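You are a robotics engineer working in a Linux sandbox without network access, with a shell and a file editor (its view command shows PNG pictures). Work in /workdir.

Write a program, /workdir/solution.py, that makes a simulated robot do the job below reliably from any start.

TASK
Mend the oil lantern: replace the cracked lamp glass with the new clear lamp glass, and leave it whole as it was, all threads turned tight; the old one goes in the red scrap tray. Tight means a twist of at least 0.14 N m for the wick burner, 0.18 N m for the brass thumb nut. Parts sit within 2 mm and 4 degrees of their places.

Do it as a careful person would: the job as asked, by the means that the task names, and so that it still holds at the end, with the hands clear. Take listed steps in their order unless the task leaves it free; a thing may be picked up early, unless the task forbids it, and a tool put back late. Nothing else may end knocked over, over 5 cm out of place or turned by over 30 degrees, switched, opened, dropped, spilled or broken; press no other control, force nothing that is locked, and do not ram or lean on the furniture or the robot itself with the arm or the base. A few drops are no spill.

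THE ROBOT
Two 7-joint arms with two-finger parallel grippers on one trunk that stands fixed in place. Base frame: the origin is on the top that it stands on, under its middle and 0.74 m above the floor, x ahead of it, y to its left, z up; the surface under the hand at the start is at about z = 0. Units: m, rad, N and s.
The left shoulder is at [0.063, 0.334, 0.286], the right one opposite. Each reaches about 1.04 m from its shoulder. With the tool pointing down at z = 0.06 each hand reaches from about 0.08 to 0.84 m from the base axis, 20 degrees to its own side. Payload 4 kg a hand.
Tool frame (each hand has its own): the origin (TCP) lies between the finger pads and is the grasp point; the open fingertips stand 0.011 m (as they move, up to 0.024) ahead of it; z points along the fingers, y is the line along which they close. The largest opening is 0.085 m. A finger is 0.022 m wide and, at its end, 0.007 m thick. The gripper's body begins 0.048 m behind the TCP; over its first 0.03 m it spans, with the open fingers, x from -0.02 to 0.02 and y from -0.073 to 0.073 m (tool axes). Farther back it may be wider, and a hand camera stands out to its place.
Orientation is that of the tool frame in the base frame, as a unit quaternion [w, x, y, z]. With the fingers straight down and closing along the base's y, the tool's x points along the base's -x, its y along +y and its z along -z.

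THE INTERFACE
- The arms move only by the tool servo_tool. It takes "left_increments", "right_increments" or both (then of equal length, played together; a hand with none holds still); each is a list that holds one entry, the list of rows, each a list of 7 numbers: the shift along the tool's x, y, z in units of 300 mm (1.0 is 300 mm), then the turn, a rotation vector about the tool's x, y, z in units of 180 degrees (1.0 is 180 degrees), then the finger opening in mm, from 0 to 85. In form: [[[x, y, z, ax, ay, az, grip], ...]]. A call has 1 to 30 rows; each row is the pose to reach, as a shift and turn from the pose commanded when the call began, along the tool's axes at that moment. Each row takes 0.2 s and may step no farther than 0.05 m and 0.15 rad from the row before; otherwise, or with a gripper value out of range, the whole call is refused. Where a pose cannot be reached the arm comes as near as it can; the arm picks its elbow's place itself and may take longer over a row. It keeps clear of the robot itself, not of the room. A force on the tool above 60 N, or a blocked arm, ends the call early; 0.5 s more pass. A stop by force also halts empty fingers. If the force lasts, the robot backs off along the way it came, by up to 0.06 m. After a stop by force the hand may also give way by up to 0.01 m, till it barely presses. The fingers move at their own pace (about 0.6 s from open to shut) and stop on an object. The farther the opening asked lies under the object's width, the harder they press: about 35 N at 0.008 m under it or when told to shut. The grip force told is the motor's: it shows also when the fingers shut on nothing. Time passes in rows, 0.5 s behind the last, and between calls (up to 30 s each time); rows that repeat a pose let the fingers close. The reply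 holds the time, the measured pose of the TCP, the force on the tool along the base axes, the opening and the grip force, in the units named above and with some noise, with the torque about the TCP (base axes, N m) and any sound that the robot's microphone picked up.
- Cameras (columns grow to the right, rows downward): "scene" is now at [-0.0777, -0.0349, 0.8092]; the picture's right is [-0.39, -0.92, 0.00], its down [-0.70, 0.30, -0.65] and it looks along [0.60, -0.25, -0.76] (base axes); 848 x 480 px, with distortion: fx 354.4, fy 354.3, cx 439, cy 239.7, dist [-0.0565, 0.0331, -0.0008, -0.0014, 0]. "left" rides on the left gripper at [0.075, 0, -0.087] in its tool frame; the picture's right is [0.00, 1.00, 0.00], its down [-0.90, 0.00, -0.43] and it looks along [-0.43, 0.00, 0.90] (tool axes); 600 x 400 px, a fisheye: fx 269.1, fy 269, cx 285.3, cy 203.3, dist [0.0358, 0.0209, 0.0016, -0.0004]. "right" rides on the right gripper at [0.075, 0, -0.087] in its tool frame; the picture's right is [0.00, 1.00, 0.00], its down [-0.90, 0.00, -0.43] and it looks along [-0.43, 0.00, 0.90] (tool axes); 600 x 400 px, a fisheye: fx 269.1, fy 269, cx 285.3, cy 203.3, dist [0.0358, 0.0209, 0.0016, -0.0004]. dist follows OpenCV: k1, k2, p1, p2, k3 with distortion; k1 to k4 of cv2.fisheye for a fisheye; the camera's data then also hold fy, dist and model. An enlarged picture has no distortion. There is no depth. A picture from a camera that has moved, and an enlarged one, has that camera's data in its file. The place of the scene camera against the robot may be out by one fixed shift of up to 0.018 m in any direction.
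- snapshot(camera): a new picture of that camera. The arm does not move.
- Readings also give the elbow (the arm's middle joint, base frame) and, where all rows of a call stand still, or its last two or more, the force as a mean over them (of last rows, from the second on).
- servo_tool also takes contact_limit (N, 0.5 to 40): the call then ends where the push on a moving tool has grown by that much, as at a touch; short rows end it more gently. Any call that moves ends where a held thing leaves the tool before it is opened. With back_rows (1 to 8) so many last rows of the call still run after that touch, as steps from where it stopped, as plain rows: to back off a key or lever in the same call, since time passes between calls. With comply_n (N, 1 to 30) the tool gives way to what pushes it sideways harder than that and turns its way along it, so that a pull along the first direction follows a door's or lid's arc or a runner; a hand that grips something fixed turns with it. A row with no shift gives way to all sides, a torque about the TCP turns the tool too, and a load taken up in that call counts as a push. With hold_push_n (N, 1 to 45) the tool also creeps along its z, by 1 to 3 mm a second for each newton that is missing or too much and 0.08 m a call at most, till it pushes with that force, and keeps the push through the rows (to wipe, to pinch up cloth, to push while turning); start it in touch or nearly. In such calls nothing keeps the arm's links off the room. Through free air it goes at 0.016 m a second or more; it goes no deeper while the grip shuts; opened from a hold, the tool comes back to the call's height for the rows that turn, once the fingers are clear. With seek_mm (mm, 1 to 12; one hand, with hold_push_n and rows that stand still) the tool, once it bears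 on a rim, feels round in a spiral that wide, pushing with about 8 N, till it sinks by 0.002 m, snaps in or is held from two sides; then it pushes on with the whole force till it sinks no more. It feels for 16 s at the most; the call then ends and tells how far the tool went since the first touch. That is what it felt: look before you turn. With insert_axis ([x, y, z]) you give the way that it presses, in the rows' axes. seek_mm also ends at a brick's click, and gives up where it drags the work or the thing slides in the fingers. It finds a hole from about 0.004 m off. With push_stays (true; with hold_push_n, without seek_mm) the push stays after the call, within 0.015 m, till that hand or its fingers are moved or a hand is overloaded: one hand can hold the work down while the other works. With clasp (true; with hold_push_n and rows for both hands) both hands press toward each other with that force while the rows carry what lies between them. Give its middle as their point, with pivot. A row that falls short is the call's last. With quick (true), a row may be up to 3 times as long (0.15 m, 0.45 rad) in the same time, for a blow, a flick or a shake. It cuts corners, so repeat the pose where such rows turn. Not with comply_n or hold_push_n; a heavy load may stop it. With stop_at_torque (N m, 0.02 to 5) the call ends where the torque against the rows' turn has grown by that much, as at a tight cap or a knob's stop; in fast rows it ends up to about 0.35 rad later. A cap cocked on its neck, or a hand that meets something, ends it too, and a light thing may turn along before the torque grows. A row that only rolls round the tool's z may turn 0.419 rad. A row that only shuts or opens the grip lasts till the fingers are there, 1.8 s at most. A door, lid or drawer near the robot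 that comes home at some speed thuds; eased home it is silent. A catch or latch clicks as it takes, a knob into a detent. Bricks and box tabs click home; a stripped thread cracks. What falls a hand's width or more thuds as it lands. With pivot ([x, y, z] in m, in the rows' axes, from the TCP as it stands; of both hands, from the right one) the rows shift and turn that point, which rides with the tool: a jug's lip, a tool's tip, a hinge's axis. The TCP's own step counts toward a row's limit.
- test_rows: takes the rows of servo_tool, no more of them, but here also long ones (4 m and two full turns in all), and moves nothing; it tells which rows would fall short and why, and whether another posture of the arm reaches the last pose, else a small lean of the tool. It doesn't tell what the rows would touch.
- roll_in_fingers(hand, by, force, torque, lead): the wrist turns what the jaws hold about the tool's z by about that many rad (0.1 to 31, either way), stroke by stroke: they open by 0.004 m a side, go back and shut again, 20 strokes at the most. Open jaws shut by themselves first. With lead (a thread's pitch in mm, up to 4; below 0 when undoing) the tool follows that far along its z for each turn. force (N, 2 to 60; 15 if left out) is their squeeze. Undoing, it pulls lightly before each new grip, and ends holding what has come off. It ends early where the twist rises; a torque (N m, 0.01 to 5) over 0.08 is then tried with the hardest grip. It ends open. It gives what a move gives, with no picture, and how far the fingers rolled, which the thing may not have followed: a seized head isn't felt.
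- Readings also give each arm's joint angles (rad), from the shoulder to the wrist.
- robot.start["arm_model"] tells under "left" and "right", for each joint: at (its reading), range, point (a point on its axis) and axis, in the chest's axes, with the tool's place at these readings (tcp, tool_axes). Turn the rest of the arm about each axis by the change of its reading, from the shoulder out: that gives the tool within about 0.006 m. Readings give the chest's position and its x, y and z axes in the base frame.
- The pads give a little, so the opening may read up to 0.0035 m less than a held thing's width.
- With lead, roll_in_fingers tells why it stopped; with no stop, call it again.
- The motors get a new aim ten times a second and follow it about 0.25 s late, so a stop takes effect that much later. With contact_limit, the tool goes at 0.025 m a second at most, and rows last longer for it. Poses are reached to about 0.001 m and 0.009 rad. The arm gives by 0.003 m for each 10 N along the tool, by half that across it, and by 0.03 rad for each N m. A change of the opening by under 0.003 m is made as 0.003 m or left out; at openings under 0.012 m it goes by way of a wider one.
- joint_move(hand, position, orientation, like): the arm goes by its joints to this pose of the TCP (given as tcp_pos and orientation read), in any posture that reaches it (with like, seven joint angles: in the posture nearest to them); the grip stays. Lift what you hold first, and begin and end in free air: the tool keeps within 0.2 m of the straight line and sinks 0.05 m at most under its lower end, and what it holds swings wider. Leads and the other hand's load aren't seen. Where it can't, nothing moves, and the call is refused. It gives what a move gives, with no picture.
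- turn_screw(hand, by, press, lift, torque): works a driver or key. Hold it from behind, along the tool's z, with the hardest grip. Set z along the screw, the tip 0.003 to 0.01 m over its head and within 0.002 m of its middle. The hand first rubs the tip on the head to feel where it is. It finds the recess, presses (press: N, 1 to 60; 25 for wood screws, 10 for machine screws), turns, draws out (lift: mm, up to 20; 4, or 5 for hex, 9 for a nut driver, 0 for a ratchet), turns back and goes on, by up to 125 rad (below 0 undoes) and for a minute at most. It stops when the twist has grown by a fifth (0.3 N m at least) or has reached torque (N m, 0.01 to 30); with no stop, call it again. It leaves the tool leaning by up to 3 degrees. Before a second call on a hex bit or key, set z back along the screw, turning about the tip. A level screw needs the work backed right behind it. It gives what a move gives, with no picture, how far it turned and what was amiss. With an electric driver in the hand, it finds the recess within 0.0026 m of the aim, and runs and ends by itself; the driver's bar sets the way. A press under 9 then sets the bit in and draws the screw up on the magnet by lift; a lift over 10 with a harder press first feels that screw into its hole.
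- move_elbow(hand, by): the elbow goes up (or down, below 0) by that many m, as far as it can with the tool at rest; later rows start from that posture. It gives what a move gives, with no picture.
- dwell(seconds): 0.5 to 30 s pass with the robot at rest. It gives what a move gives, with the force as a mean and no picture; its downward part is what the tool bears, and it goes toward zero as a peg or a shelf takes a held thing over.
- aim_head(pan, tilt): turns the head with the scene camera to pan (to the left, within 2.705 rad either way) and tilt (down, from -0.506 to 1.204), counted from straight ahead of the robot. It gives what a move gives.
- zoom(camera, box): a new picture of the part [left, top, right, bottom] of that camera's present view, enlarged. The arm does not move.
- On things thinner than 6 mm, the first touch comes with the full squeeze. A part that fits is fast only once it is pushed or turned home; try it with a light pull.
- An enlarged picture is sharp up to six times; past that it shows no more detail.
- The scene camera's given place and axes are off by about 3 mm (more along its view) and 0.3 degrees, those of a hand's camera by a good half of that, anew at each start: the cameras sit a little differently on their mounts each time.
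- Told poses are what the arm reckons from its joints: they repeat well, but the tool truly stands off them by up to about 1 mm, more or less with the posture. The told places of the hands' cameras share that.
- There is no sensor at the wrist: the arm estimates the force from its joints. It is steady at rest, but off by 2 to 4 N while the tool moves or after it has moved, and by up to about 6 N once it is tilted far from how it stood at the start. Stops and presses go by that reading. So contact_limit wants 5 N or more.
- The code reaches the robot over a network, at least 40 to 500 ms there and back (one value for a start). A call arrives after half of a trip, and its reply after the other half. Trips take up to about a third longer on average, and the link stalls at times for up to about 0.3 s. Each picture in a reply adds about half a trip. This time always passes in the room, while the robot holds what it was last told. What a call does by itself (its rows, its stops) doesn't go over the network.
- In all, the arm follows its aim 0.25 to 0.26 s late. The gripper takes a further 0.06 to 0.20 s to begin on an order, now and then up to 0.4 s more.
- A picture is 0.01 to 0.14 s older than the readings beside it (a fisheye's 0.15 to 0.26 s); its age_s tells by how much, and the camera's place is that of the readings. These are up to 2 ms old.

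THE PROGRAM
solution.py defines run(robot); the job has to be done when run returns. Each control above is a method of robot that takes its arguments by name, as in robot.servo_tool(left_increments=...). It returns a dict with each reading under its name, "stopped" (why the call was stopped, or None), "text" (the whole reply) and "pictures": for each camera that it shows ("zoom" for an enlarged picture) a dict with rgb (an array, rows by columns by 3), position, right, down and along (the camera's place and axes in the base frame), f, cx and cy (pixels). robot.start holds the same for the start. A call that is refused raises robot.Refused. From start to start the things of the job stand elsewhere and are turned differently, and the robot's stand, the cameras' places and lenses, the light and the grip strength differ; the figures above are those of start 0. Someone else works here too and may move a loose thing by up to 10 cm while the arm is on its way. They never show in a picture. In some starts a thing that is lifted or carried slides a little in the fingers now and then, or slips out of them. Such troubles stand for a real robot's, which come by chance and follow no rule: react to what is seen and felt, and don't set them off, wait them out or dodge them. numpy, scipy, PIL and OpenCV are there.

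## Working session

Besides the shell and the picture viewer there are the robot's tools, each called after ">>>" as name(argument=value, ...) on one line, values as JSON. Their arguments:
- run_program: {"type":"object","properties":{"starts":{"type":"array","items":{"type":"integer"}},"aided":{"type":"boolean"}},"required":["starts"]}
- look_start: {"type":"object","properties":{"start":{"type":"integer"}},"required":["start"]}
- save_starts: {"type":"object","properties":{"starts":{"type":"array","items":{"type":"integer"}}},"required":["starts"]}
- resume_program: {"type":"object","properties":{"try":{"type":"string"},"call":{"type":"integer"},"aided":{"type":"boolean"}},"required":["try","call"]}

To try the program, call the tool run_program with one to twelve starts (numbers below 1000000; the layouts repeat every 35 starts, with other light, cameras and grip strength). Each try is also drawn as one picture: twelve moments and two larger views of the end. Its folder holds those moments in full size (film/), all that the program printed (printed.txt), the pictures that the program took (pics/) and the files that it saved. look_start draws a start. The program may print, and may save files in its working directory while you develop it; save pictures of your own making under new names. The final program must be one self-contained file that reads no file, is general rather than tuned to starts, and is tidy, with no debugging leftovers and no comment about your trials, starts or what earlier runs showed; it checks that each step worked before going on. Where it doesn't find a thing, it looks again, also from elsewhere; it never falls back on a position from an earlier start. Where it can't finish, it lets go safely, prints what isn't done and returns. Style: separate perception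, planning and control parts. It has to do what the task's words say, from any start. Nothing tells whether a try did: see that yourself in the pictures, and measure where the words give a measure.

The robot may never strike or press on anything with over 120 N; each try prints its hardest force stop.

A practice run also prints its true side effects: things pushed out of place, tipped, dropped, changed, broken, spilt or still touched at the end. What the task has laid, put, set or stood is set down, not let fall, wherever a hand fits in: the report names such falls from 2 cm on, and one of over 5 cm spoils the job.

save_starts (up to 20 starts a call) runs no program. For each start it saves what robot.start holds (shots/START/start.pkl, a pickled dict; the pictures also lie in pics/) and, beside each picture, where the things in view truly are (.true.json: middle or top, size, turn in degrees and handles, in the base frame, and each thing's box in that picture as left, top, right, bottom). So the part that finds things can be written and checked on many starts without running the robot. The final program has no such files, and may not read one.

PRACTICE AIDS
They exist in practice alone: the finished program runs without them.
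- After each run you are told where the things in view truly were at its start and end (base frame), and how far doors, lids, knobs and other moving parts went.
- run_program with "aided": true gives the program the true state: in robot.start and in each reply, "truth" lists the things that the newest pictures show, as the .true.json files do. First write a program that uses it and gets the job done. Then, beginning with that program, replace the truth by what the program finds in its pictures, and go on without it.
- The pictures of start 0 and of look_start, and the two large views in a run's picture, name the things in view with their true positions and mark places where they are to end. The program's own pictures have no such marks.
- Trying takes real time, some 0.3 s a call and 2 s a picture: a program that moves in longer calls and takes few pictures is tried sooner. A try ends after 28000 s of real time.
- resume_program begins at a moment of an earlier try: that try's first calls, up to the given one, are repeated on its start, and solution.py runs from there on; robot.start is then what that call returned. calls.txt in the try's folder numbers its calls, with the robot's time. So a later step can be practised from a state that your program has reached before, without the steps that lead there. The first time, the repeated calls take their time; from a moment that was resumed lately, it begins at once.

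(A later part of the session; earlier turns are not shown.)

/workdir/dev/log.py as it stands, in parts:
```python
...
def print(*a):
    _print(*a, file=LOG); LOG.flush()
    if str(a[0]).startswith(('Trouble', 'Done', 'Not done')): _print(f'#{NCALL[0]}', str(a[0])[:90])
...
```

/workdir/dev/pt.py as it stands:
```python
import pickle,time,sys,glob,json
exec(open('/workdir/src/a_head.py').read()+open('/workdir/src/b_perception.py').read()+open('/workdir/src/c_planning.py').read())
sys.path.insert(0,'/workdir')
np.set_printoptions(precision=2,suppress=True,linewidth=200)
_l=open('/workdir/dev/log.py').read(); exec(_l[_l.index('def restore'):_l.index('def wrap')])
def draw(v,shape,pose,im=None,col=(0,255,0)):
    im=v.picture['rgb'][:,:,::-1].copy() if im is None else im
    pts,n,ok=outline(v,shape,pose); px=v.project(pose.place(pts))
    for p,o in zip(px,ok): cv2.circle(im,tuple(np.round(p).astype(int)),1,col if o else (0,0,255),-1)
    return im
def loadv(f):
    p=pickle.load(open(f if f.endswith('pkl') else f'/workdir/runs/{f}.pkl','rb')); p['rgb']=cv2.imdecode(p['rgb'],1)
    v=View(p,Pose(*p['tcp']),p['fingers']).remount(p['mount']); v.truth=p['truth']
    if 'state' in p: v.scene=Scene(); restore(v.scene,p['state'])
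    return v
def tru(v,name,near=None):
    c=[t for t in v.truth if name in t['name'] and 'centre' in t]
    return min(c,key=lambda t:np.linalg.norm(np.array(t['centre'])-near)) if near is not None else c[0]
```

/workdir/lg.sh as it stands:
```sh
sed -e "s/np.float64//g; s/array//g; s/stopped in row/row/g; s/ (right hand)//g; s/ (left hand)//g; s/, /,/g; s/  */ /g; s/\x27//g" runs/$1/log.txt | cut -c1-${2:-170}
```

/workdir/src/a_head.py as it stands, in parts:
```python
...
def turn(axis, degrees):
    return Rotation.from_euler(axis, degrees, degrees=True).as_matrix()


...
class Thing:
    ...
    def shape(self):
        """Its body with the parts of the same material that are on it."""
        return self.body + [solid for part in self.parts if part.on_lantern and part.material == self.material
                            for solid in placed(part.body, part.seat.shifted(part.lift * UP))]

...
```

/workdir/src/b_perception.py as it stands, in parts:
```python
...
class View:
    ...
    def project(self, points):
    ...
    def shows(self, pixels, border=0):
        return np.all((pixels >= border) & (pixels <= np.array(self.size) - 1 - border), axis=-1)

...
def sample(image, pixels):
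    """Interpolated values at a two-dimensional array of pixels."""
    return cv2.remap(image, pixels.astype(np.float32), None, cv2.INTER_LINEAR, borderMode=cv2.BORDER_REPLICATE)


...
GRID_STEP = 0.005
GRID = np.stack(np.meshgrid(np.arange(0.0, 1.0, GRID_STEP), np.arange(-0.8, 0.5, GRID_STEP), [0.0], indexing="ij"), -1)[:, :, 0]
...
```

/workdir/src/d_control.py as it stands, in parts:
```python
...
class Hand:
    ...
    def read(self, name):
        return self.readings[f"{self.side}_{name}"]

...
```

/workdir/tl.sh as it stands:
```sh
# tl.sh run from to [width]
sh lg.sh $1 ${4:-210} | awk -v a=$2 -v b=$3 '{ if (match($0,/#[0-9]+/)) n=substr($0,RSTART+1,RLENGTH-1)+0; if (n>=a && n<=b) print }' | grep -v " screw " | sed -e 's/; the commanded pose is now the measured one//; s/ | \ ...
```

```bash
cd /workdir && sh tl.sh 016_start21 102 190 260 | grep -v lantern; sh tl.sh 016_start21 300 470 230 | grep -v lantern
```

```text
 #103 t276 right z233.3 | [heard: thud]
 #104 t277 DROP nut carry [ 474.7 -206.9 233.5]
Trouble: test drop
 #111 t286 survey nut [ 400 -254] t0/0 err 0.5; nut [ 417 -220] t180/180 err 1.3; clear glass [473 -99] t0/0 err 0.7
 #111 t286 truth new [474 -99 45] t0 y125; hood [ 559 -262 149] t0 y136; nut [ 400 -254 18] t0 y-106; nut [ 418 -220 18] t180 y-86; old [ 559 -263 81] t0 y136; 
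#111 t286 == take off hood
#119 t296 == set aside hood
 #125 t302 inhand hood [ 0.1 -0.1 13.1] sw -0.1 y113 F 36.2 true [-0.3 -0.5 13.7] 0 113.0
 #127 t306 right z42.3 contact
#129 t308 == take off cracked glass
#137 t319 == scrap cracked glass
 #143 t325 inhand cracked glass [-0.3 -0.2 37.3] sw -0.0 y22 F 18.2 true [ 0.3 -0.7 37.4] 0 22.0
 #145 t329 right z86.1 contact
 #152 t336 survey nut [ 400 -253] t0/0 err 0.7; nut [ 417 -219] t180/180 err 1.7; hood [ 350 -125] t0/0 err 1.2; clear glass [474 -99] t0/0 err 0.5
Trouble: the nut is not in the fingers
 #169 t363 survey nut [ 400 -253] t0/0 err 1; nut [ 409 -223] t180/180 err 1.1; hood [ 350 -125] t0/0 err 1.3; clear glass [473 -99] t0/0 err 1.0
 #169 t363 truth new [474 -99 45] t0 y125; hood [ 349 -125 29] t0 y113; nut [ 400 -254 18] t0 y-106; nut [ 409 -224 18] t180 y-73; old [ 707 -380 49] t0 y-158; 
 #171 t364 survey nut [ 400 -253] t0/0 err 0.6; nut [ 409 -223] t180/180 err 0.8; hood [ 351 -125] t0/0 err 1.6; clear glass [474 -99] t0/0 err 0.5
 #178 t373 left z59.0 contact
 #179 t374 pressed [ 593.4 -212.4 58.6] [-5.9,3.2,19.1]
 #186 t388 right z67.7 row 1: the torque grew by the amount asked
 #190 t391 twist 0.29 [(99,0.14),(96,0.03),(94,0.48),(91,0.37),(88,0.3),(88,0.08)]
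#302 t575 == run down nut
 #308 t586 right z189.2 contact
 #308 t586 top 189.2 lift 0.80 counted 0.60
#308 t586 == put on nut
 #319 t600 right z28.0 row 1: the held thing left the tool
Trouble: the nut is not in the fingers
 #328 t619 survey nut [ 411 -235] t180/180 err 0.6
 #328 t619 truth new [ 561 -264 81] t0 y60; hood [ 561 -265 149] t0 y138; nut [ 597 -298 148] t0 y86; nut [ 412 -235 18] t180 y-92; old [ 707 -380 49] t0 y
#328 t619 == put on nut
 #330 t621 survey nut [ 411 -235] t180/180 err 0.9
 #337 t629 left z59.1 contact
 #338 t631 pressed [ 593 -215.5 58.7] [-4.8,3.2,18.4]
 #350 t645 inhand nut [-7.4 0 20.5] sw -140.2 y174 F 35.8 true [-7.3 -0.8 20.4] 179 89.0
#350 t645 == set aside nut
 #351 t645 right z59.0 | [right hand would fall short: row 5,6 (row 5: joint 4 at its end (1 is at the shoulder); short by 0.005 m and 0.157 rad; no clear posture reaches the last pose from here; it does with the tool turne
 #352 t645 right z59.0 | [right hand would fall short: row 5,6,7 (row 5: joint 4 at its end (1 is at the shoulder); short by 0.001 m and 0.052 rad; no clear posture reaches the last pose from here; it does with the tool tu
 #357 t656 right z193.7 row 3: the arm was blocked (forearm on something outside); the commanded pose is now t | [the right forearm leant on something,up to 60 N,hardest press of base,trunk or arm so far: 59 N,stops so far: 1]
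Trouble: the right arm was stopped: row 3: the arm was blocked (forearm on something outside)
 #358 t658 right z219.8 | [hardest press of base,trunk or arm so far: 59 N,stops so far: 1]
 #359 t659 left z86.4 | [hardest press of base,trunk or arm so far: 59 N,stops so far: 1]
 #360 t660 left z96.8 | [hardest press of base,trunk or arm so far: 59 N,stops so far: 1]
 #361 t662 left z188.6 | [hardest press of base,trunk or arm so far: 59 N,stops so far: 1]
 #362 t665 left z318.9 | [hardest press of base,trunk or arm so far: 59 N,stops so far: 1]
 #363 t666 right z238.2 | [hardest press of base,trunk or arm so far: 59 N,stops so far: 1]
 #364 t670 right z380.0 | [hardest press of base,trunk or arm so far: 59 N,stops so far: 1]
 #365 t670 survey scrap tray [ 707 -381] t0/0 err 0.8
 #365 t670 truth new [ 561 -264 81] t0 y60; hood [ 561 -265 149] t0 y138; nut [ 597 -298 148] t0 y86; nut [ 535 -292 360] t140 y-135; old [ 707 -380 49] t0
#365 t670 == set aside nut
 #366 t670 right z380.0 | [right hand would fall short: row 3 (row 3: joint 4 at its end (1 is at the shoulder); short by 0.117 m and 0.349 rad; no clear posture reaches the last pose from here; it does with the tool turned b
 #367 t670 right z380.0 | [right hand would fall short: row 3,4 (row 3: joint 4 at its end (1 is at the shoulder); short by 0.042 m and 0.157 rad; no clear posture reaches the last pose from here; it does with the tool turne
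 #369 t676 right z238.1 | [hardest press of base,trunk or arm so far: 59 N,stops so far: 1]
 #371 t678 right z142.4 row 5: the arm was blocked (forearm on something outside); the commanded pose is now t | [the right forearm leant on something,up to 66 N,hardest press of base,trunk or arm so far: 64 N,stops so far: 2]
Trouble: the right arm was stopped: row 5: the arm was blocked (forearm on something outside)
 #372 t682 right z220.1 | [the right forearm leant on something,up to 11 N,hardest press of base,trunk or arm so far: 64 N,stops so far: 2]
 #373 t683 right z238.3 | [hardest press of base,trunk or arm so far: 64 N,stops so far: 2]
 #374 t688 right z380.2 | [hardest press of base,trunk or arm so far: 64 N,stops so far: 2]
 #375 t688 survey scrap tray [ 707 -381] t0/0 err 1.1
 #375 t688 truth new [ 561 -264 81] t0 y60; hood [ 561 -265 149] t0 y138; nut [ 597 -298 148] t0 y86; nut [ 534 -292 360] t140 y-136; old [ 707 -380 49] t0
#375 t688 == set aside nut
 #376 t688 right z380.2 | [right hand would fall short: row 3 (row 3: joint 4 at its end (1 is at the shoulder); short by 0.117 m and 0.349 rad; no clear posture reaches the last pose from here; it does with the tool turned b
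 #377 t688 right z380.2 | [right hand would fall short: row 3,4 (row 3: joint 4 at its end (1 is at the shoulder); short by 0.044 m and 0.157 rad; no clear posture reaches the last pose from here; it does with the tool turne
 #379 t693 right z238.0 | [hardest press of base,trunk or arm so far: 64 N,stops so far: 2]
 #381 t695 right z133.8 row 5: the arm was blocked (forearm on something outside); the commanded pose is now t | [the right forearm leant on something,up to 66 N,hardest press of base,trunk or arm so far: 64 N,stops so far: 3]
Trouble: the right arm was stopped: row 5: the arm was blocked (forearm on something outside)
 #382 t699 right z220.8 | [the right forearm leant on something,up to 6 N,hardest press of base,trunk or arm so far: 64 N,stops so far: 3]
 #383 t700 right z239.2 | [hardest press of base,trunk or arm so far: 64 N,stops so far: 3]
 #384 t705 right z381.3 | [hardest press of base,trunk or arm so far: 64 N,stops so far: 3]
 #385 t705 survey scrap tray [ 708 -381] t0/0 err 1.5
 #385 t705 truth new [ 561 -264 81] t0 y60; hood [ 561 -265 149] t0 y138; nut [ 597 -298 148] t0 y86; nut [ 535 -290 361] t140 y-135; old [ 707 -380 49] t0
#385 t705 == set aside nut
 #386 t705 right z381.3 | [right hand would fall short: row 3 (row 3: joint 4 at its end (1 is at the shoulder); short by 0.119 m and 0.367 rad; no clear posture reaches the last pose from here; it does with the tool turned b
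 #387 t705 right z381.3 | [right hand would fall short: row 3,4 (row 3: joint 4 at its end (1 is at the shoulder); short by 0.042 m and 0.157 rad; no clear posture reaches the last pose from here; it does with the tool turne
 #388 t705 right z381.3 | [right hand would fall short: row 4,5 (row 4: joint 4 at its end (1 is at the shoulder); short by 0.054 m and 0.227 rad; another posture of the arm reaches the last pose)]
 #390 t711 right z238.3 | [hardest press of base,trunk or arm so far: 64 N,stops so far: 3]
 #392 t712 right z124.1 row 6: the arm was blocked (forearm on something outside); the commanded pose is now t | [the right forearm leant on something,up to 64 N,hardest press of base,trunk or arm so far: 64 N,stops so far: 4]
Trouble: the right arm was stopped: row 6: the arm was blocked (forearm on something outside)
 #393 t717 right z219.9 | [the right forearm leant on something,up to 11 N,hardest press of base,trunk or arm so far: 64 N,stops so far: 4]
 #394 t718 right z238.2 | [hardest press of base,trunk or arm so far: 64 N,stops so far: 4]
 #395 t723 right z380.0 | [hardest press of base,trunk or arm so far: 64 N,stops so far: 4]
 #396 t723 survey scrap tray [ 707 -381] t0/0 err 0.8
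 #396 t723 truth new [ 561 -264 81] t0 y60; hood [ 561 -265 149] t0 y138; nut [ 597 -298 148] t0 y86; nut [ 537 -291 360] t140 y-135; old [ 707 -380 49] t0
#396 t723 == set aside nut
 #397 t723 right z380.0 | [right hand would fall short: row 3 (row 3: joint 4 at its end (1 is at the shoulder); short by 0.117 m and 0.349 rad; no clear posture reaches the last pose from here; it does with the tool turned b
 #398 t723 right z380.0 | [right hand would fall short: row 3,4 (row 3: joint 4 at its end (1 is at the shoulder); short by 0.042 m and 0.157 rad; no clear posture reaches the last pose from here; it does with the tool turne
 #400 t728 right z238.3 | [hardest press of base,trunk or arm so far: 64 N,stops so far: 4]
 #402 t730 right z123.2 row 6: the arm was blocked (forearm on something outside); the commanded pose is now t | [the right forearm leant on something,up to 59 N,hardest press of base,trunk or arm so far: 64 N,stops so far: 5]
Trouble: the right arm was stopped: row 6: the arm was blocked (forearm on something outside)
 #403 t733 right z179.3 row 12: the held thing left the tool | [the right forearm leant on something,up to 14 N,heard: thud,hardest press of base,trunk or arm so far: 64 N,stops so far: 
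 #404 t734 right z238.7 | [hardest press of base,trunk or arm so far: 64 N,stops so far: 5]
 #405 t739 right z379.9 | [hardest press of base,trunk or arm so far: 64 N,stops so far: 5]
 #405 t739 truth new [ 561 -264 81] t0 y60; hood [ 561 -265 149] t0 y138; nut [ 597 -298 148] t0 y86; nut [ 361 -262 11] t77 y-44; old [ 707 -380 49] t0 y-
Trouble: the nut is not in the fingers
 #406 t740 right z379.8 | [hardest press of base,trunk or arm so far: 64 N,stops so far: 5]
 #407 t741 right z380.6 | [hardest press of base,trunk or arm so far: 64 N,stops so far: 5]
 #408 t741 survey nut [ 360 -262] t77/77 err 0.9
 #408 t741 truth new [ 561 -264 81] t0 y60; hood [ 561 -265 149] t0 y138; nut [ 597 -298 148] t0 y86; nut [ 361 -262 11] t77 y-44; old [ 707 -380 49] t0 y-
#408 t741 == put on nut
 #409 t743 right z380.5 | [hardest press of base,trunk or arm so far: 64 N,stops so far: 5]
 #410 t743 survey nut [ 360 -262] t77/77 err 0.7
 #412 t746 left z187.9 | [hardest press of base,trunk or arm so far: 64 N,stops so far: 5]
 #414 t748 left z70.3 | [hardest press of base,trunk or arm so far: 64 N,stops so far: 5]
 #416 t749 left z66.2 | [hardest press of base,trunk or arm so far: 64 N,stops so far: 5]
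 #417 t750 left z66.8 | [hardest press of base,trunk or arm so far: 64 N,stops so far: 5]
 #418 t752 left z58.8 contact | [hardest press of base,trunk or arm so far: 64 N,stops so far: 5]
 #419 t754 left z58.5 | [hardest press of base,trunk or arm so far: 64 N,stops so far: 5]
 #419 t754 pressed [ 595 -214.9 58.5] [-3.9,2.9,19.3]
 #420 t756 right z220.6 | [hardest press of base,trunk or arm so far: 64 N,stops so far: 5]
 #422 t758 right z96.7 | [hardest press of base,trunk or arm so far: 64 N,stops so far: 5]
 #425 t760 right z220.7 | [hardest press of base,trunk or arm so far: 64 N,stops so far: 5]
 #426 t761 right z220.8 | [hardest press of base,trunk or arm so far: 64 N,stops so far: 5]
 #427 t763 right z68.5 row 6: the force on the tool passed its limit at 60 N (the readings are from after the | [hardest press of base,trunk or arm so far: 64 N,stops so far: 6,the hardest at 60 N]
Trouble: the right arm was stopped: row 6: the force on the tool passed its limit at 60 N (the readings are from after the stop)
 #428 t764 right z68.6 | [hardest press of base,trunk or arm so far: 64 N,stops so far: 6,the hardest at 60 N]
 #429 t771 right z215.1 | [hardest press of base,trunk or arm so far: 64 N,stops so far: 6,the hardest at 60 N]
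 #430 t772 right z220.0 | [hardest press of base,trunk or arm so far: 64 N,stops so far: 6,the hardest at 60 N]
 #431 t773 left z86.3 | [hardest press of base,trunk or arm so far: 64 N,stops so far: 6,the hardest at 60 N]
 #432 t774 left z96.3 | [hardest press of base,trunk or arm so far: 64 N,stops so far: 6,the hardest at 60 N]
 #433 t775 left z189.1 | [hardest press of base,trunk or arm so far: 64 N,stops so far: 6,the hardest at 60 N]
 #434 t778 left z319.7 | [hardest press of base,trunk or arm so far: 64 N,stops so far: 6,the hardest at 60 N]
 #435 t781 right z380.0 | [hardest press of base,trunk or arm so far: 64 N,stops so far: 6,the hardest at 60 N]
 #436 t781 survey nut [ 360 -262] t77/77 err 0.9
 #436 t781 truth new [ 561 -264 81] t0 y60; hood [ 561 -265 149] t0 y138; nut [ 597 -298 148] t0 y86; nut [ 361 -262 11] t77 y-44; old [ 707 -380 49] t0 y-
#436 t781 == put on nut
 #437 t782 right z379.7 | [hardest press of base,trunk or arm so far: 64 N,stops so far: 6,the hardest at 60 N]
 #438 t782 survey nut [ 360 -262] t77/77 err 0.8
 #440 t786 left z188.8 | [hardest press of base,trunk or arm so far: 64 N,stops so far: 6,the hardest at 60 N]
 #442 t787 left z70.1 | [hardest press of base,trunk or arm so far: 64 N,stops so far: 6,the hardest at 60 N]
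 #444 t789 left z66.7 | [hardest press of base,trunk or arm so far: 64 N,stops so far: 6,the hardest at 60 N]
 #445 t790 left z58.8 contact | [hardest press of base,trunk or arm so far: 64 N,stops so far: 6,the hardest at 60 N]
 #446 t792 left z58.5 | [hardest press of base,trunk or arm so far: 64 N,stops so far: 6,the hardest at 60 N]
 #446 t792 pressed [ 594.7 -215.8 58.5] [-3.6,4.5,19.1]
 #447 t794 right z220.7 | [hardest press of base,trunk or arm so far: 64 N,stops so far: 6,the hardest at 60 N]
 #449 t796 right z96.2 | [hardest press of base,trunk or arm so far: 64 N,stops so far: 6,the hardest at 60 N]
 #452 t798 right z220.2 | [hardest press of base,trunk or arm so far: 64 N,stops so far: 6,the hardest at 60 N]
 #453 t800 right z220.4 | [hardest press of base,trunk or arm so far: 64 N,stops so far: 6,the hardest at 60 N]
 #454 t802 right z59.7 | [hardest press of base,trunk or arm so far: 64 N,stops so far: 6,the hardest at 60 N]
 #455 t802 right z60.2 | [hardest press of base,trunk or arm so far: 64 N,stops so far: 6,the hardest at 60 N]
 #456 t804 right z60.6 | [hardest press of base,trunk or arm so far: 64 N,stops so far: 6,the hardest at 60 N]
 #457 t804 right z61.9 | [hardest press of base,trunk or arm so far: 64 N,stops so far: 6,the hardest at 60 N]
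 #458 t805 right z62.3 row 2: the force on the tool passed its limit at 71 N (the readings are from after the | [hardest press of base,trunk or arm so far: 64 N,stops so far: 7,the hardest at 71 N]
Trouble: the right arm was stopped: row 2: the force on the tool passed its limit at 71 N (the readings are from after the stop)
 #459 t806 right z62.9 | [hardest press of base,trunk or arm so far: 64 N,stops so far: 7,the hardest at 71 N]
 #460 t813 right z210.6 | [hardest press of base,trunk or arm so far: 64 N,stops so far: 7,the hardest at 71 N]
 #461 t814 right z219.6 | [hardest press of base,trunk or arm so far: 64 N,stops so far: 7,the hardest at 71 N]
 #462 t816 left z85.7 | [hardest press of base,trunk or arm so far: 64 N,stops so far: 7,the hardest at 71 N]
 #463 t816 left z95.1 | [hardest press of base,trunk or arm so far: 64 N,stops so far: 7,the hardest at 71 N]
 #464 t818 left z188.3 | [hardest press of base,trunk or arm so far: 64 N,stops so far: 7,the hardest at 71 N]
 #465 t821 left z319.9 | [hardest press of base,trunk or arm so far: 64 N,stops so far: 7,the hardest at 71 N]
 #466 t822 right z300.2 | [hardest press of base,trunk or arm so far: 64 N,stops so far: 7,the hardest at 71 N]
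```

```bash
cd /workdir && sed -i 's/| grep -v " screw " |/| grep -v " screw " | grep -v "| \\[hardest" | grep -v " lantern \\[" | grep -v " pressed " | grep -v "left z.*contact" |/' tl.sh; sh tl.sh 016_start23 120 146 170; echo; sh tl.sh 016_start18 140 152 230; sh tl.sh 016_start18 176 200 230; sh tl.sh 016_start18 252 285 200; sh tl.sh 016_start18 342 437 180; 
```

```text
 #122 t307 DROP hood rise [ 594.6 -298.6 241.1]
Trouble: test drop
 #132 t321 right z379.5 | [right hand out of reach,approached as far as the arm can: row 6 (row 6: joint 6 at its end (1 is at the shoulder); short by 0.008 m and 0.0 rad
 #133 t322 right z379.6 | [right hand out of reach,approached as far as the arm can: row 1 (row 1: joint 6 at its end (1 is at the shoulder); short by 0.02 m and 0.0 rad)
 #134 t323 right z379.2 | [right hand out of reach,approached as far as the arm can: row 1 (row 1: joint 6 at its end (1 is at the shoulder); short by 0.02 m and 0.0 rad)
 #135 t324 right z379.5 | [right hand out of reach,approached as far as the arm can: row 1 (row 1: joint 6 at its end (1 is at the shoulder); short by 0.019 m and 0.0 rad
 #136 t326 right z378.9 | [right hand out of reach,approached as far as the arm can: row 1 (row 1: joint 6 at its end (1 is at the shoulder); short by 0.038 m and 0.017 r
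 #136 t326 truth new [ 541 -138 45] t0 y-74; hood [ 596 -299 149] t0 y136; nut [ 441 -249 18] t0 y-127; nut [ 475.
Trouble: the right hand cant get there
 #142 t333 right z379.1 | [right hand out of reach,approached as far as the arm can: row 7 (row 7: joint 6 at its end (1 is at the shoulder); short by 0.038 m and 0.0 rad
 #143 t334 right z378.8 | [right hand out of reach,approached as far as the arm can: row 1 (row 1: joint 6 at its end (1 is at the shoulder); short by 0.034 m and 0.0 rad
 #144 t335 right z377.9 | [right hand out of reach,approached as far as the arm can: row 1 (row 1: joint 6 at its end (1 is at the shoulder); short by 0.031 m and 0.017 r
 #145 t336 right z377.5 | [right hand out of reach,approached as far as the arm can: row 1 (row 1: joint 6 at its end (1 is at the shoulder); short by 0.028 m and 0.017 r
 #146 t336 right z377.1 | [right hand out of reach,approached as far as the arm can: row 1 (row 1: joint 6 at its end (1 is at the shoulder); short by 0.025 m and 0.017 r
 #146 t336 truth new [ 541 -138 45] t0 y-74; hood [ 596 -299 149] t0 y136; nut [ 441 -249 18] t0 y-127; nut [ 475.
Trouble: the right hand cant get there

 #141 t360 right z233.9 | [heard: thud]
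 #142 t362 DROP nut carry [ 468.7 -230.3 233.9]
Trouble: test drop
 #149 t373 survey nut [ 552 -341] t0/180 err 5.7; nut [ 496 -178] t0/180 err 4.6; clear glass [ 545 -421] t0/0 err 1.2
 #149 t373 truth new [ 546 -421 45] t0 y-114; hood [ 558 -261 149] t0 y134; nut [ 551 -347 18] t180 y78; nut [ 492 -176 18] t180 y10; old [ 558 -262 81] t0
#149 t373 == take off hood
 #178 t419 DROP cracked glass rise [ 558.6 -261.6 201.8]
Trouble: test drop
 #190 t442 survey nut [ 552 -342] t0/180 err 5.3; nut [ 497 -177] t0/180 err 4.9; hood [ 392 -206] t0/0 err 0.6; clear glass [ 545 -421] t0/0 err 1.3
 #190 t442 truth new [ 546 -421 45] t0 y-114; hood [ 392 -207 29] t0 y111; nut [ 551 -347 18] t180 y78; nut [ 492 -176 18] t180 y10; old [ 409 -320 26] t90
#190 t442 == take off cracked glass
Trouble: the cracked glass is not in the fingers
 #262 t587 survey nut [ 551 -341] t0/180 err 5.9; nut [ 496 -177] t0/180 err 4.5; hood [ 392 -206] t0/0 err 0.8; clear glass [ 545 -421] t0/0 err 1.1
 #262 t587 truth new [ 546 -421 45] t0 y-114; hood [ 392 -207 29] t0 y111; nut [ 551 -347 18] t180 y78; nut [ 492 -176 18] t180 y10; cracke
#262 t587 == tighten burner lantern
 #264 t590 survey nut [ 552 -342] t0/180 err 5.3; nut [ 496 -177] t0/180 err 4.1; hood [ 392 -206] t0/0 err 0.7; clear glass [ 545 -421] t0/0
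 #276 t609 right z48.5 row 3: the held thing left the tool
Trouble: the right arm was stopped: row 3: the held thing left the tool
 #281 t622 survey nut [ 552 -341] t0/180 err 5.6; nut [ 499 -191] t0/180 err 4.7; hood [ 392 -206] t0/0 err 0.7; clear glass [ 545 -421] t0/0
 #281 t622 truth new [ 546 -421 45] t0 y-114; hood [ 392 -207 29] t0 y111; nut [ 551 -347 18] t180 y78; nut [ 494 -190 18] t180 y1; cracked
#281 t622 == tighten burner lantern
 #283 t625 survey nut [ 552 -341] t0/180 err 5.7; nut [ 499 -191] t0/180 err 4.7; hood [ 392 -206] t0/0 err 0.7; clear glass [ 545 -421] t0/0
 #342 t721 inhand hood [-0.1 -0.1 13.8] sw 0.1 y111 F 31.7 true [-0 -0.4 13.8] 0 111.0
 #343 t724 right z173.5 | [heard: thud]
 #344 t725 DROP hood rise [ 391.5 -206.9 173.3]
Trouble: test drop
 #348 t732 survey nut [ 552 -342] t0/180 err 5.5; nut [ 499 -191] t0/180 err 4.8; hood [ 405 -112] t0/0 err 0.5
 #348 t732 truth new [ 558 -261 81] t0 y179; hood [ 405 -112 29] t0 y-97; nut [ 551 -347 18] t180 y78; nut [ 494 -190 18]
#348 t732 == put on hood
 #359 t747 inhand hood [-0.8 -0 14.1] sw -0.1 y83 F 31.7 true [-1.3 -0 14.1] 0 83.0
 #364 t755 inhand hood [-0.8 -0 14.1] sw -0.1 y134 F 31.9 true [-0.7 -0 13.8] 0 134.0
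 #367 t761 right z162.9 contact
#369 t764 == put on nut
 #372 t767 survey nut [ 552 -342] t0/180 err 5.3; nut [ 498 -191] t0/180 err 4.7
Trouble: the nut is not in the fingers
 #401 t824 survey nut [ 551 -336] t0/180 err 6.5; nut [ 499 -191] t0/180 err 5.4
 #401 t824 truth new [ 558 -261 81] t0 y179; hood [ 559 -262 149] t0 y-46; nut [ 550 -342 18] t180 y72; nut [ 494 -190 18.
#401 t824 == put on nut
 #403 t826 survey nut [ 551 -336] t0/180 err 6.4; nut [ 499 -191] t0/180 err 5.2
 #424 t861 inhand nut [-7.9 -0.1 22.4] sw -140.0 y177 F 30.6 true [-7.7 0.7 20.8] 178 71.0
#424 t861 == set aside nut
 #425 t861 right z59.0 | [right hand would fall short: row 7 (row 7: joint 4,6 at its end (1 is at the shoulder); short by 0.021 m and 0.209 rad; no clear posture reaches the last 
 #426 t861 right z59.0 | [right hand would fall short: row 5,6 (row 5: joint 4 at its end (1 is at the shoulder); short by 0.005 m and 0.052 rad; no clear posture reaches the last 
 #429 t869 right z241.2 | [right hand out of reach,approached as far as the arm can: row 14 (row 14: the arm would meet the other arm; short by 0.015 m and 0.105 rad)]
 #430 t870 right z241.1 | [right hand out of reach,approached as far as the arm can: row 1 (row 1: the arm would meet the other arm; short by 0.015 m and 0.105 rad)]
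 #431 t871 right z241.1 | [right hand out of reach,approached as far as the arm can: row 1 (row 1: the arm would meet the other arm; short by 0.015 m and 0.122 rad)]
 #432 t872 right z241.1 | [right hand out of reach,approached as far as the arm can: row 1 (row 1: the arm would meet the other arm; short by 0.015 m and 0.122 rad)]
 #433 t873 right z241.1 | [right hand out of reach,approached as far as the arm can: row 1 (row 1: the arm would meet the other arm; short by 0.015 m and 0.122 rad)]
Trouble: the right hand cant get there
 #437 t879 left z202.4 row 2: the held thing left the tool | [heard: thud,thud]
 #437 t879 truth new [ 558 -261 81] t0 y179; hood [ 559 -262 149] t0 y-46; nut [ 376 -129 11] t76 y74; nut [ 532 -191 18]
Trouble: the left arm was stopped: row 2: the held thing left the tool
Not done: the nuts are not both tight; the lantern has not passed its last check.
```

```bash
cd /workdir && cat > t15.py <<'E'
exec(open('dev/pt.py').read())
ims=[]
for f in sys.argv[1:]:
    v=loadv(f); s=v.scene
    im=np.zeros(GRID.shape[:2]+(3,),np.uint8); 
    px=v.project(GRID); im=sample(v.picture['rgb'],px)[:,:,::-1].copy(); im[~v.shows(px)]=0
    if s.table is not None:
        im[s.table]=im[s.table]*0.7+np.array([0,70,0]); im[s.tall]=im[s.tall]*0.7+np.array([0,0,70])
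    im=cv2.resize(im,None,fx=3,fy=3,interpolation=cv2.INTER_NEAREST)
    c=lambda p:(int((p[1]+0.8)/GRID_STEP*3),int(p[0]/GRID_STEP*3))
    for t in v.truth:
        if 'centre' in t and 'size' in t:
            R=turn('z',t['yaw']); sz=np.array(t['size'])/2
            pts=np.array([c(np.array(t['centre'])+R@(sz*[a,b,0])) for a,b in((1,1),(1,-1),(-1,-1),(-1,1))])
            cv2.polylines(im,[pts],True,(255,255,0),1)
    cv2.circle(im,c((0.063,-0.334)),6,(0,255,255),-1)
    ims.append(im[::-1,::-1][:,120:-20])
cv2.imwrite('v/m.png',np.hstack(ims))
E
ls runs/016_start14/v2[45]* runs/016_start21/v10* runs/016_start23/v12*; python3 t15.py 016_start14/v251 016_start21/v109 016_start23/v126 2>&1 | tail -3; python3 -c "
import pickle,numpy as np
np.set_printoptions(precision=3,suppress=True)
m=pickle.load(open('shots/11/start.pkl','rb'))['arm_model']['right']; p=np.array(m['point']); print(p, np.linalg.norm(np.diff(p,axis=0),axis=1), np.linalg.norm(p-m['tcp'],axis=1))"
```

```text
runs/016_start14/v249.pkl
runs/016_start14/v251.pkl
runs/016_start14/v254.pkl
runs/016_start14/v256.pkl
runs/016_start23/v129.pkl
    v=loadv(f); s=v.scene
  File "<string>", line 12, in loadv
FileNotFoundError: [Errno 2] No such file or directory: '/workdir/runs/016_start21/v109.pkl'
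[[ 0.06  -0.33  -0.128]
 [ 0.06  -0.335  0.   ]
 [ 0.082 -0.342  0.209]
 [ 0.107 -0.336  0.418]
 [ 0.293 -0.43   0.409]
 [ 0.386 -0.48   0.404]
 [ 0.386 -0.48   0.237]] [0.128 0.211 0.21  0.208 0.106 0.168] [0.423 0.369 0.353 0.451 0.331 0.31  0.142]ls: cannot access 'runs/016_start21/v10*': No such file or directory
```

```bash
cd /workdir && ls runs/016_start21/v1[01]* | xargs -n1 basename | tr '\n' ' '; python3 t15.py 016_start14/v251 016_start21/v111 016_start23/v129 2>&1 | tail -3
```

```text
v111.pkl v113.pkl 
```

View /workdir/v/m.png

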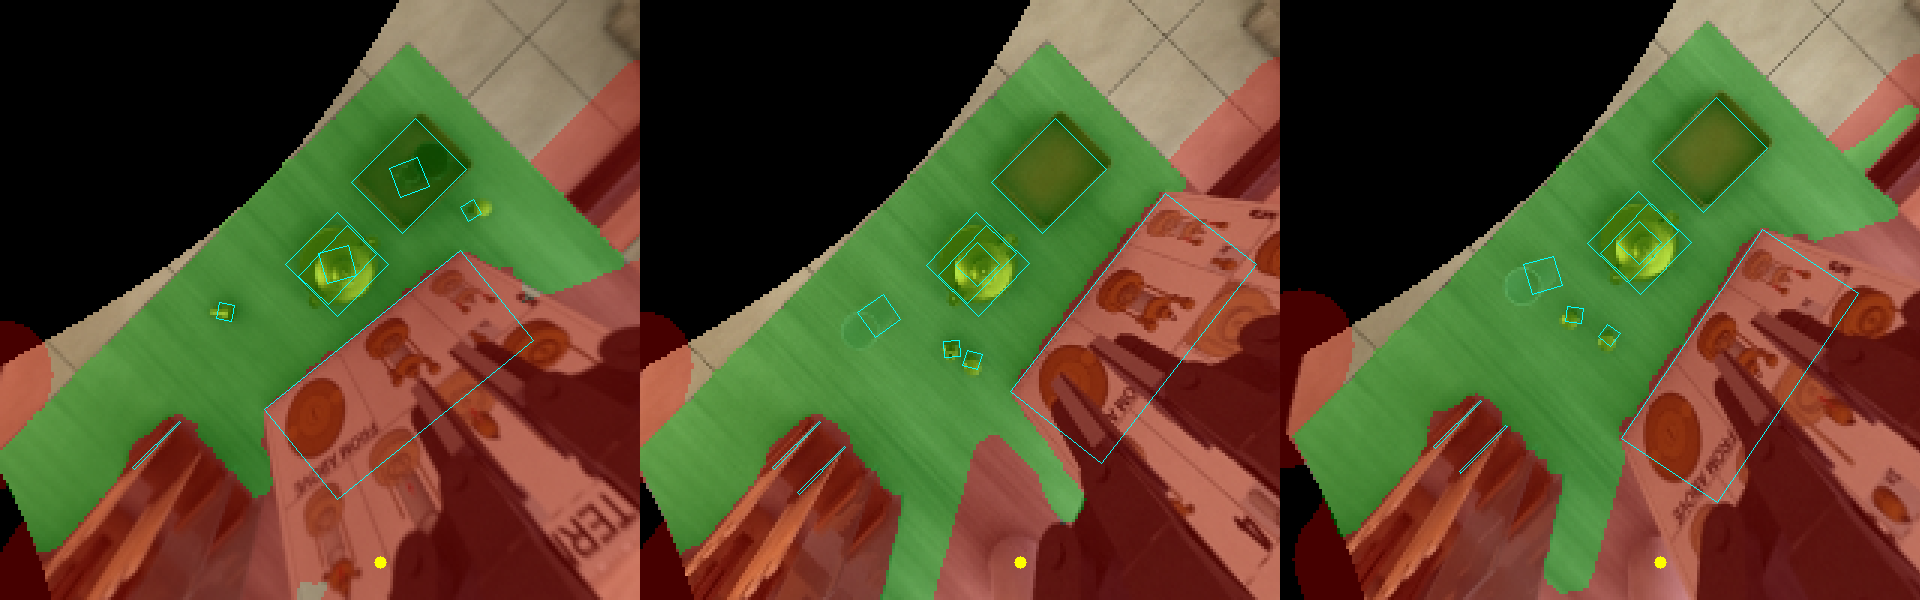

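```bash
cd /workdir && sh tl.sh 016_start19 58 150 200 | grep -E "DROP|survey|Trouble" | cut -c1-150; echo; sh tl.sh 016_start24 178 340 200 | grep -E "DROP|survey|Trouble|inhand nut|short" | cut -c1-150 | head -24; sh tl.sh 016_start22 166 186 120; sh tl.sh 016_start22 274 330 150 | grep -v contact | head -14
```

```text
 #60 t157 DROP nut rise [ 592.3 -294.9 289.9]
Trouble: test drop
 #67 t167 survey nut [ 155 -102] t77/0 err 390; clear glass [ 440 -200] t0/0 err 3.3
 #73 t174 survey nut [159 -95] t77/0 err 388; clear glass [ 441 -200] t0/0 err 2.8
Trouble: the nut has been moved
 #127 t303 survey nut [ 613 -392] t0/0 err 97.3; clear glass [ 441 -200] t0/0 err 2.8
 #148 t329 DROP hood carry [ 630.2 -499.7 229.1]
Trouble: test drop

 #180 t395 DROP cracked glass carry [ 672.5 -354.3 244.4]
Trouble: test drop
 #185 t401 survey nut [ 479 -414] t77/0 err 127.5; nut [ 603 -440] t0/0 err 0.9; hood [415 -84] t0/0 err 0.4; clear glass [ 419 -210] t0/0 err 1.7
 #187 t403 survey nut [ 475 -404] t77/0 err 133.5; nut [ 604 -440] t0/0 err 0.6; hood [415 -85] t0/0 err 0.7; clear glass [ 419 -210] t0/0 er
Trouble: the nut has been moved
 #198 t418 survey nut [ 480 -413] t77/0 err 127.2; nut [ 603 -440] t0/0 err 0.7; hood [415 -84] t0/0 err 0.4; clear glass [ 419 -210] t0/0 err 1.8
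 #200 t420 survey nut [ 475 -406] t77/0 err 133.1; nut [ 604 -441] t0/0 err 0.9; hood [415 -85] t0/0 err 0.8; clear glass [ 419 -210] t0/0 er
Trouble: the nut has been moved
 #238 t481 survey nut [ 464 -104] t0/0 err 2.7; nut [ 604 -440] t0/0 err 0.3; hood [416 -84] t0/0 err 0.7; clear glass [ 420 -210] t0/0 err 1.4
 #271 t525 DROP hood rise [415.3 -83.4 175 ]
Trouble: test drop
 #275 t532 survey nut [ 521 -111] t0/180 err 6.3; nut [ 604 -440] t0/0 err 0.5; hood [399 -68] t0/0 err 1.2
 #299 t563 survey nut [ 521 -110] t0/180 err 5.7; nut [ 603 -440] t0/0 err 0.9
 #307 t572 right z220.4 | [right hand out of reach,approached as far as the arm can: row 5 (row 5: joint 6 at its end (1 is at the shoulder); short by
 #308 t573 right z220.8 | [right hand out of reach,approached as far as the arm can: row 1 (row 1: joint 6 at its end (1 is at the shoulder); short by
 #309 t574 right z220.3 | [right hand out of reach,approached as far as the arm can: row 1 (row 1: joint 6 at its end (1 is at the shoulder); short by
 #310 t575 right z220.3 | [right hand out of reach,approached as far as the arm can: row 1 (row 1: joint 6 at its end (1 is at the shoulder); short by
 #311 t576 right z220.3 | [right hand out of reach,approached as far as the arm can: row 1 (row 1: joint 6 at its end (1 is at the shoulder); short by
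Trouble: the right hand cant get there
 #314 t580 survey nut [ 517 -105] t180/180 err 2.2; nut [ 603 -441] t0/0 err 1.1
 #316 t581 survey nut [ 517 -105] t180/180 err 1.6; nut [ 603 -440] t0/0 err 0.8
 #324 t590 right z219.5 | [right hand out of reach,approached as far as the arm can: row 5 (row 5: joint 6 at its end (1 is at the shoulder); short by
 #327 t594 right z64.9 | [right hand out of reach,approached as far as the arm can: row 1 (row 1: joint 6 at its end (1 is at the shoulder); short by 
Trouble: the nut is not in the fingers
#166 t371 == put on clear glass
Trouble: the clear glass is not in the fingers
 #274 t514 inhand nut [-8.3 0 26.1] sw -41.4 y21 F 38.8 true [-7.7 0.5 25.3] 77 103.0
 #280 t523 inhand nut [-8.3 0 26.1] sw -41.4 y90 F 38.0 true [-6.3 0.2 25.4] 1 146.0
 #287 t536 survey nut [ 409 -200] t0/0 err 2.4; nut [415 -98] t0/0 err 2.2
 #308 t559 inhand nut [ 0.2 -0.1 15.7] sw 0.2 y96 F 36.3 true [ 0.7 0.6 16 ] 0 146.0
 #313 t565 inhand nut [ 0.2 -0.1 15.7] sw 0.2 y119 F 36.5 true [-0.7 1.1 15.4] 0 169.0
```

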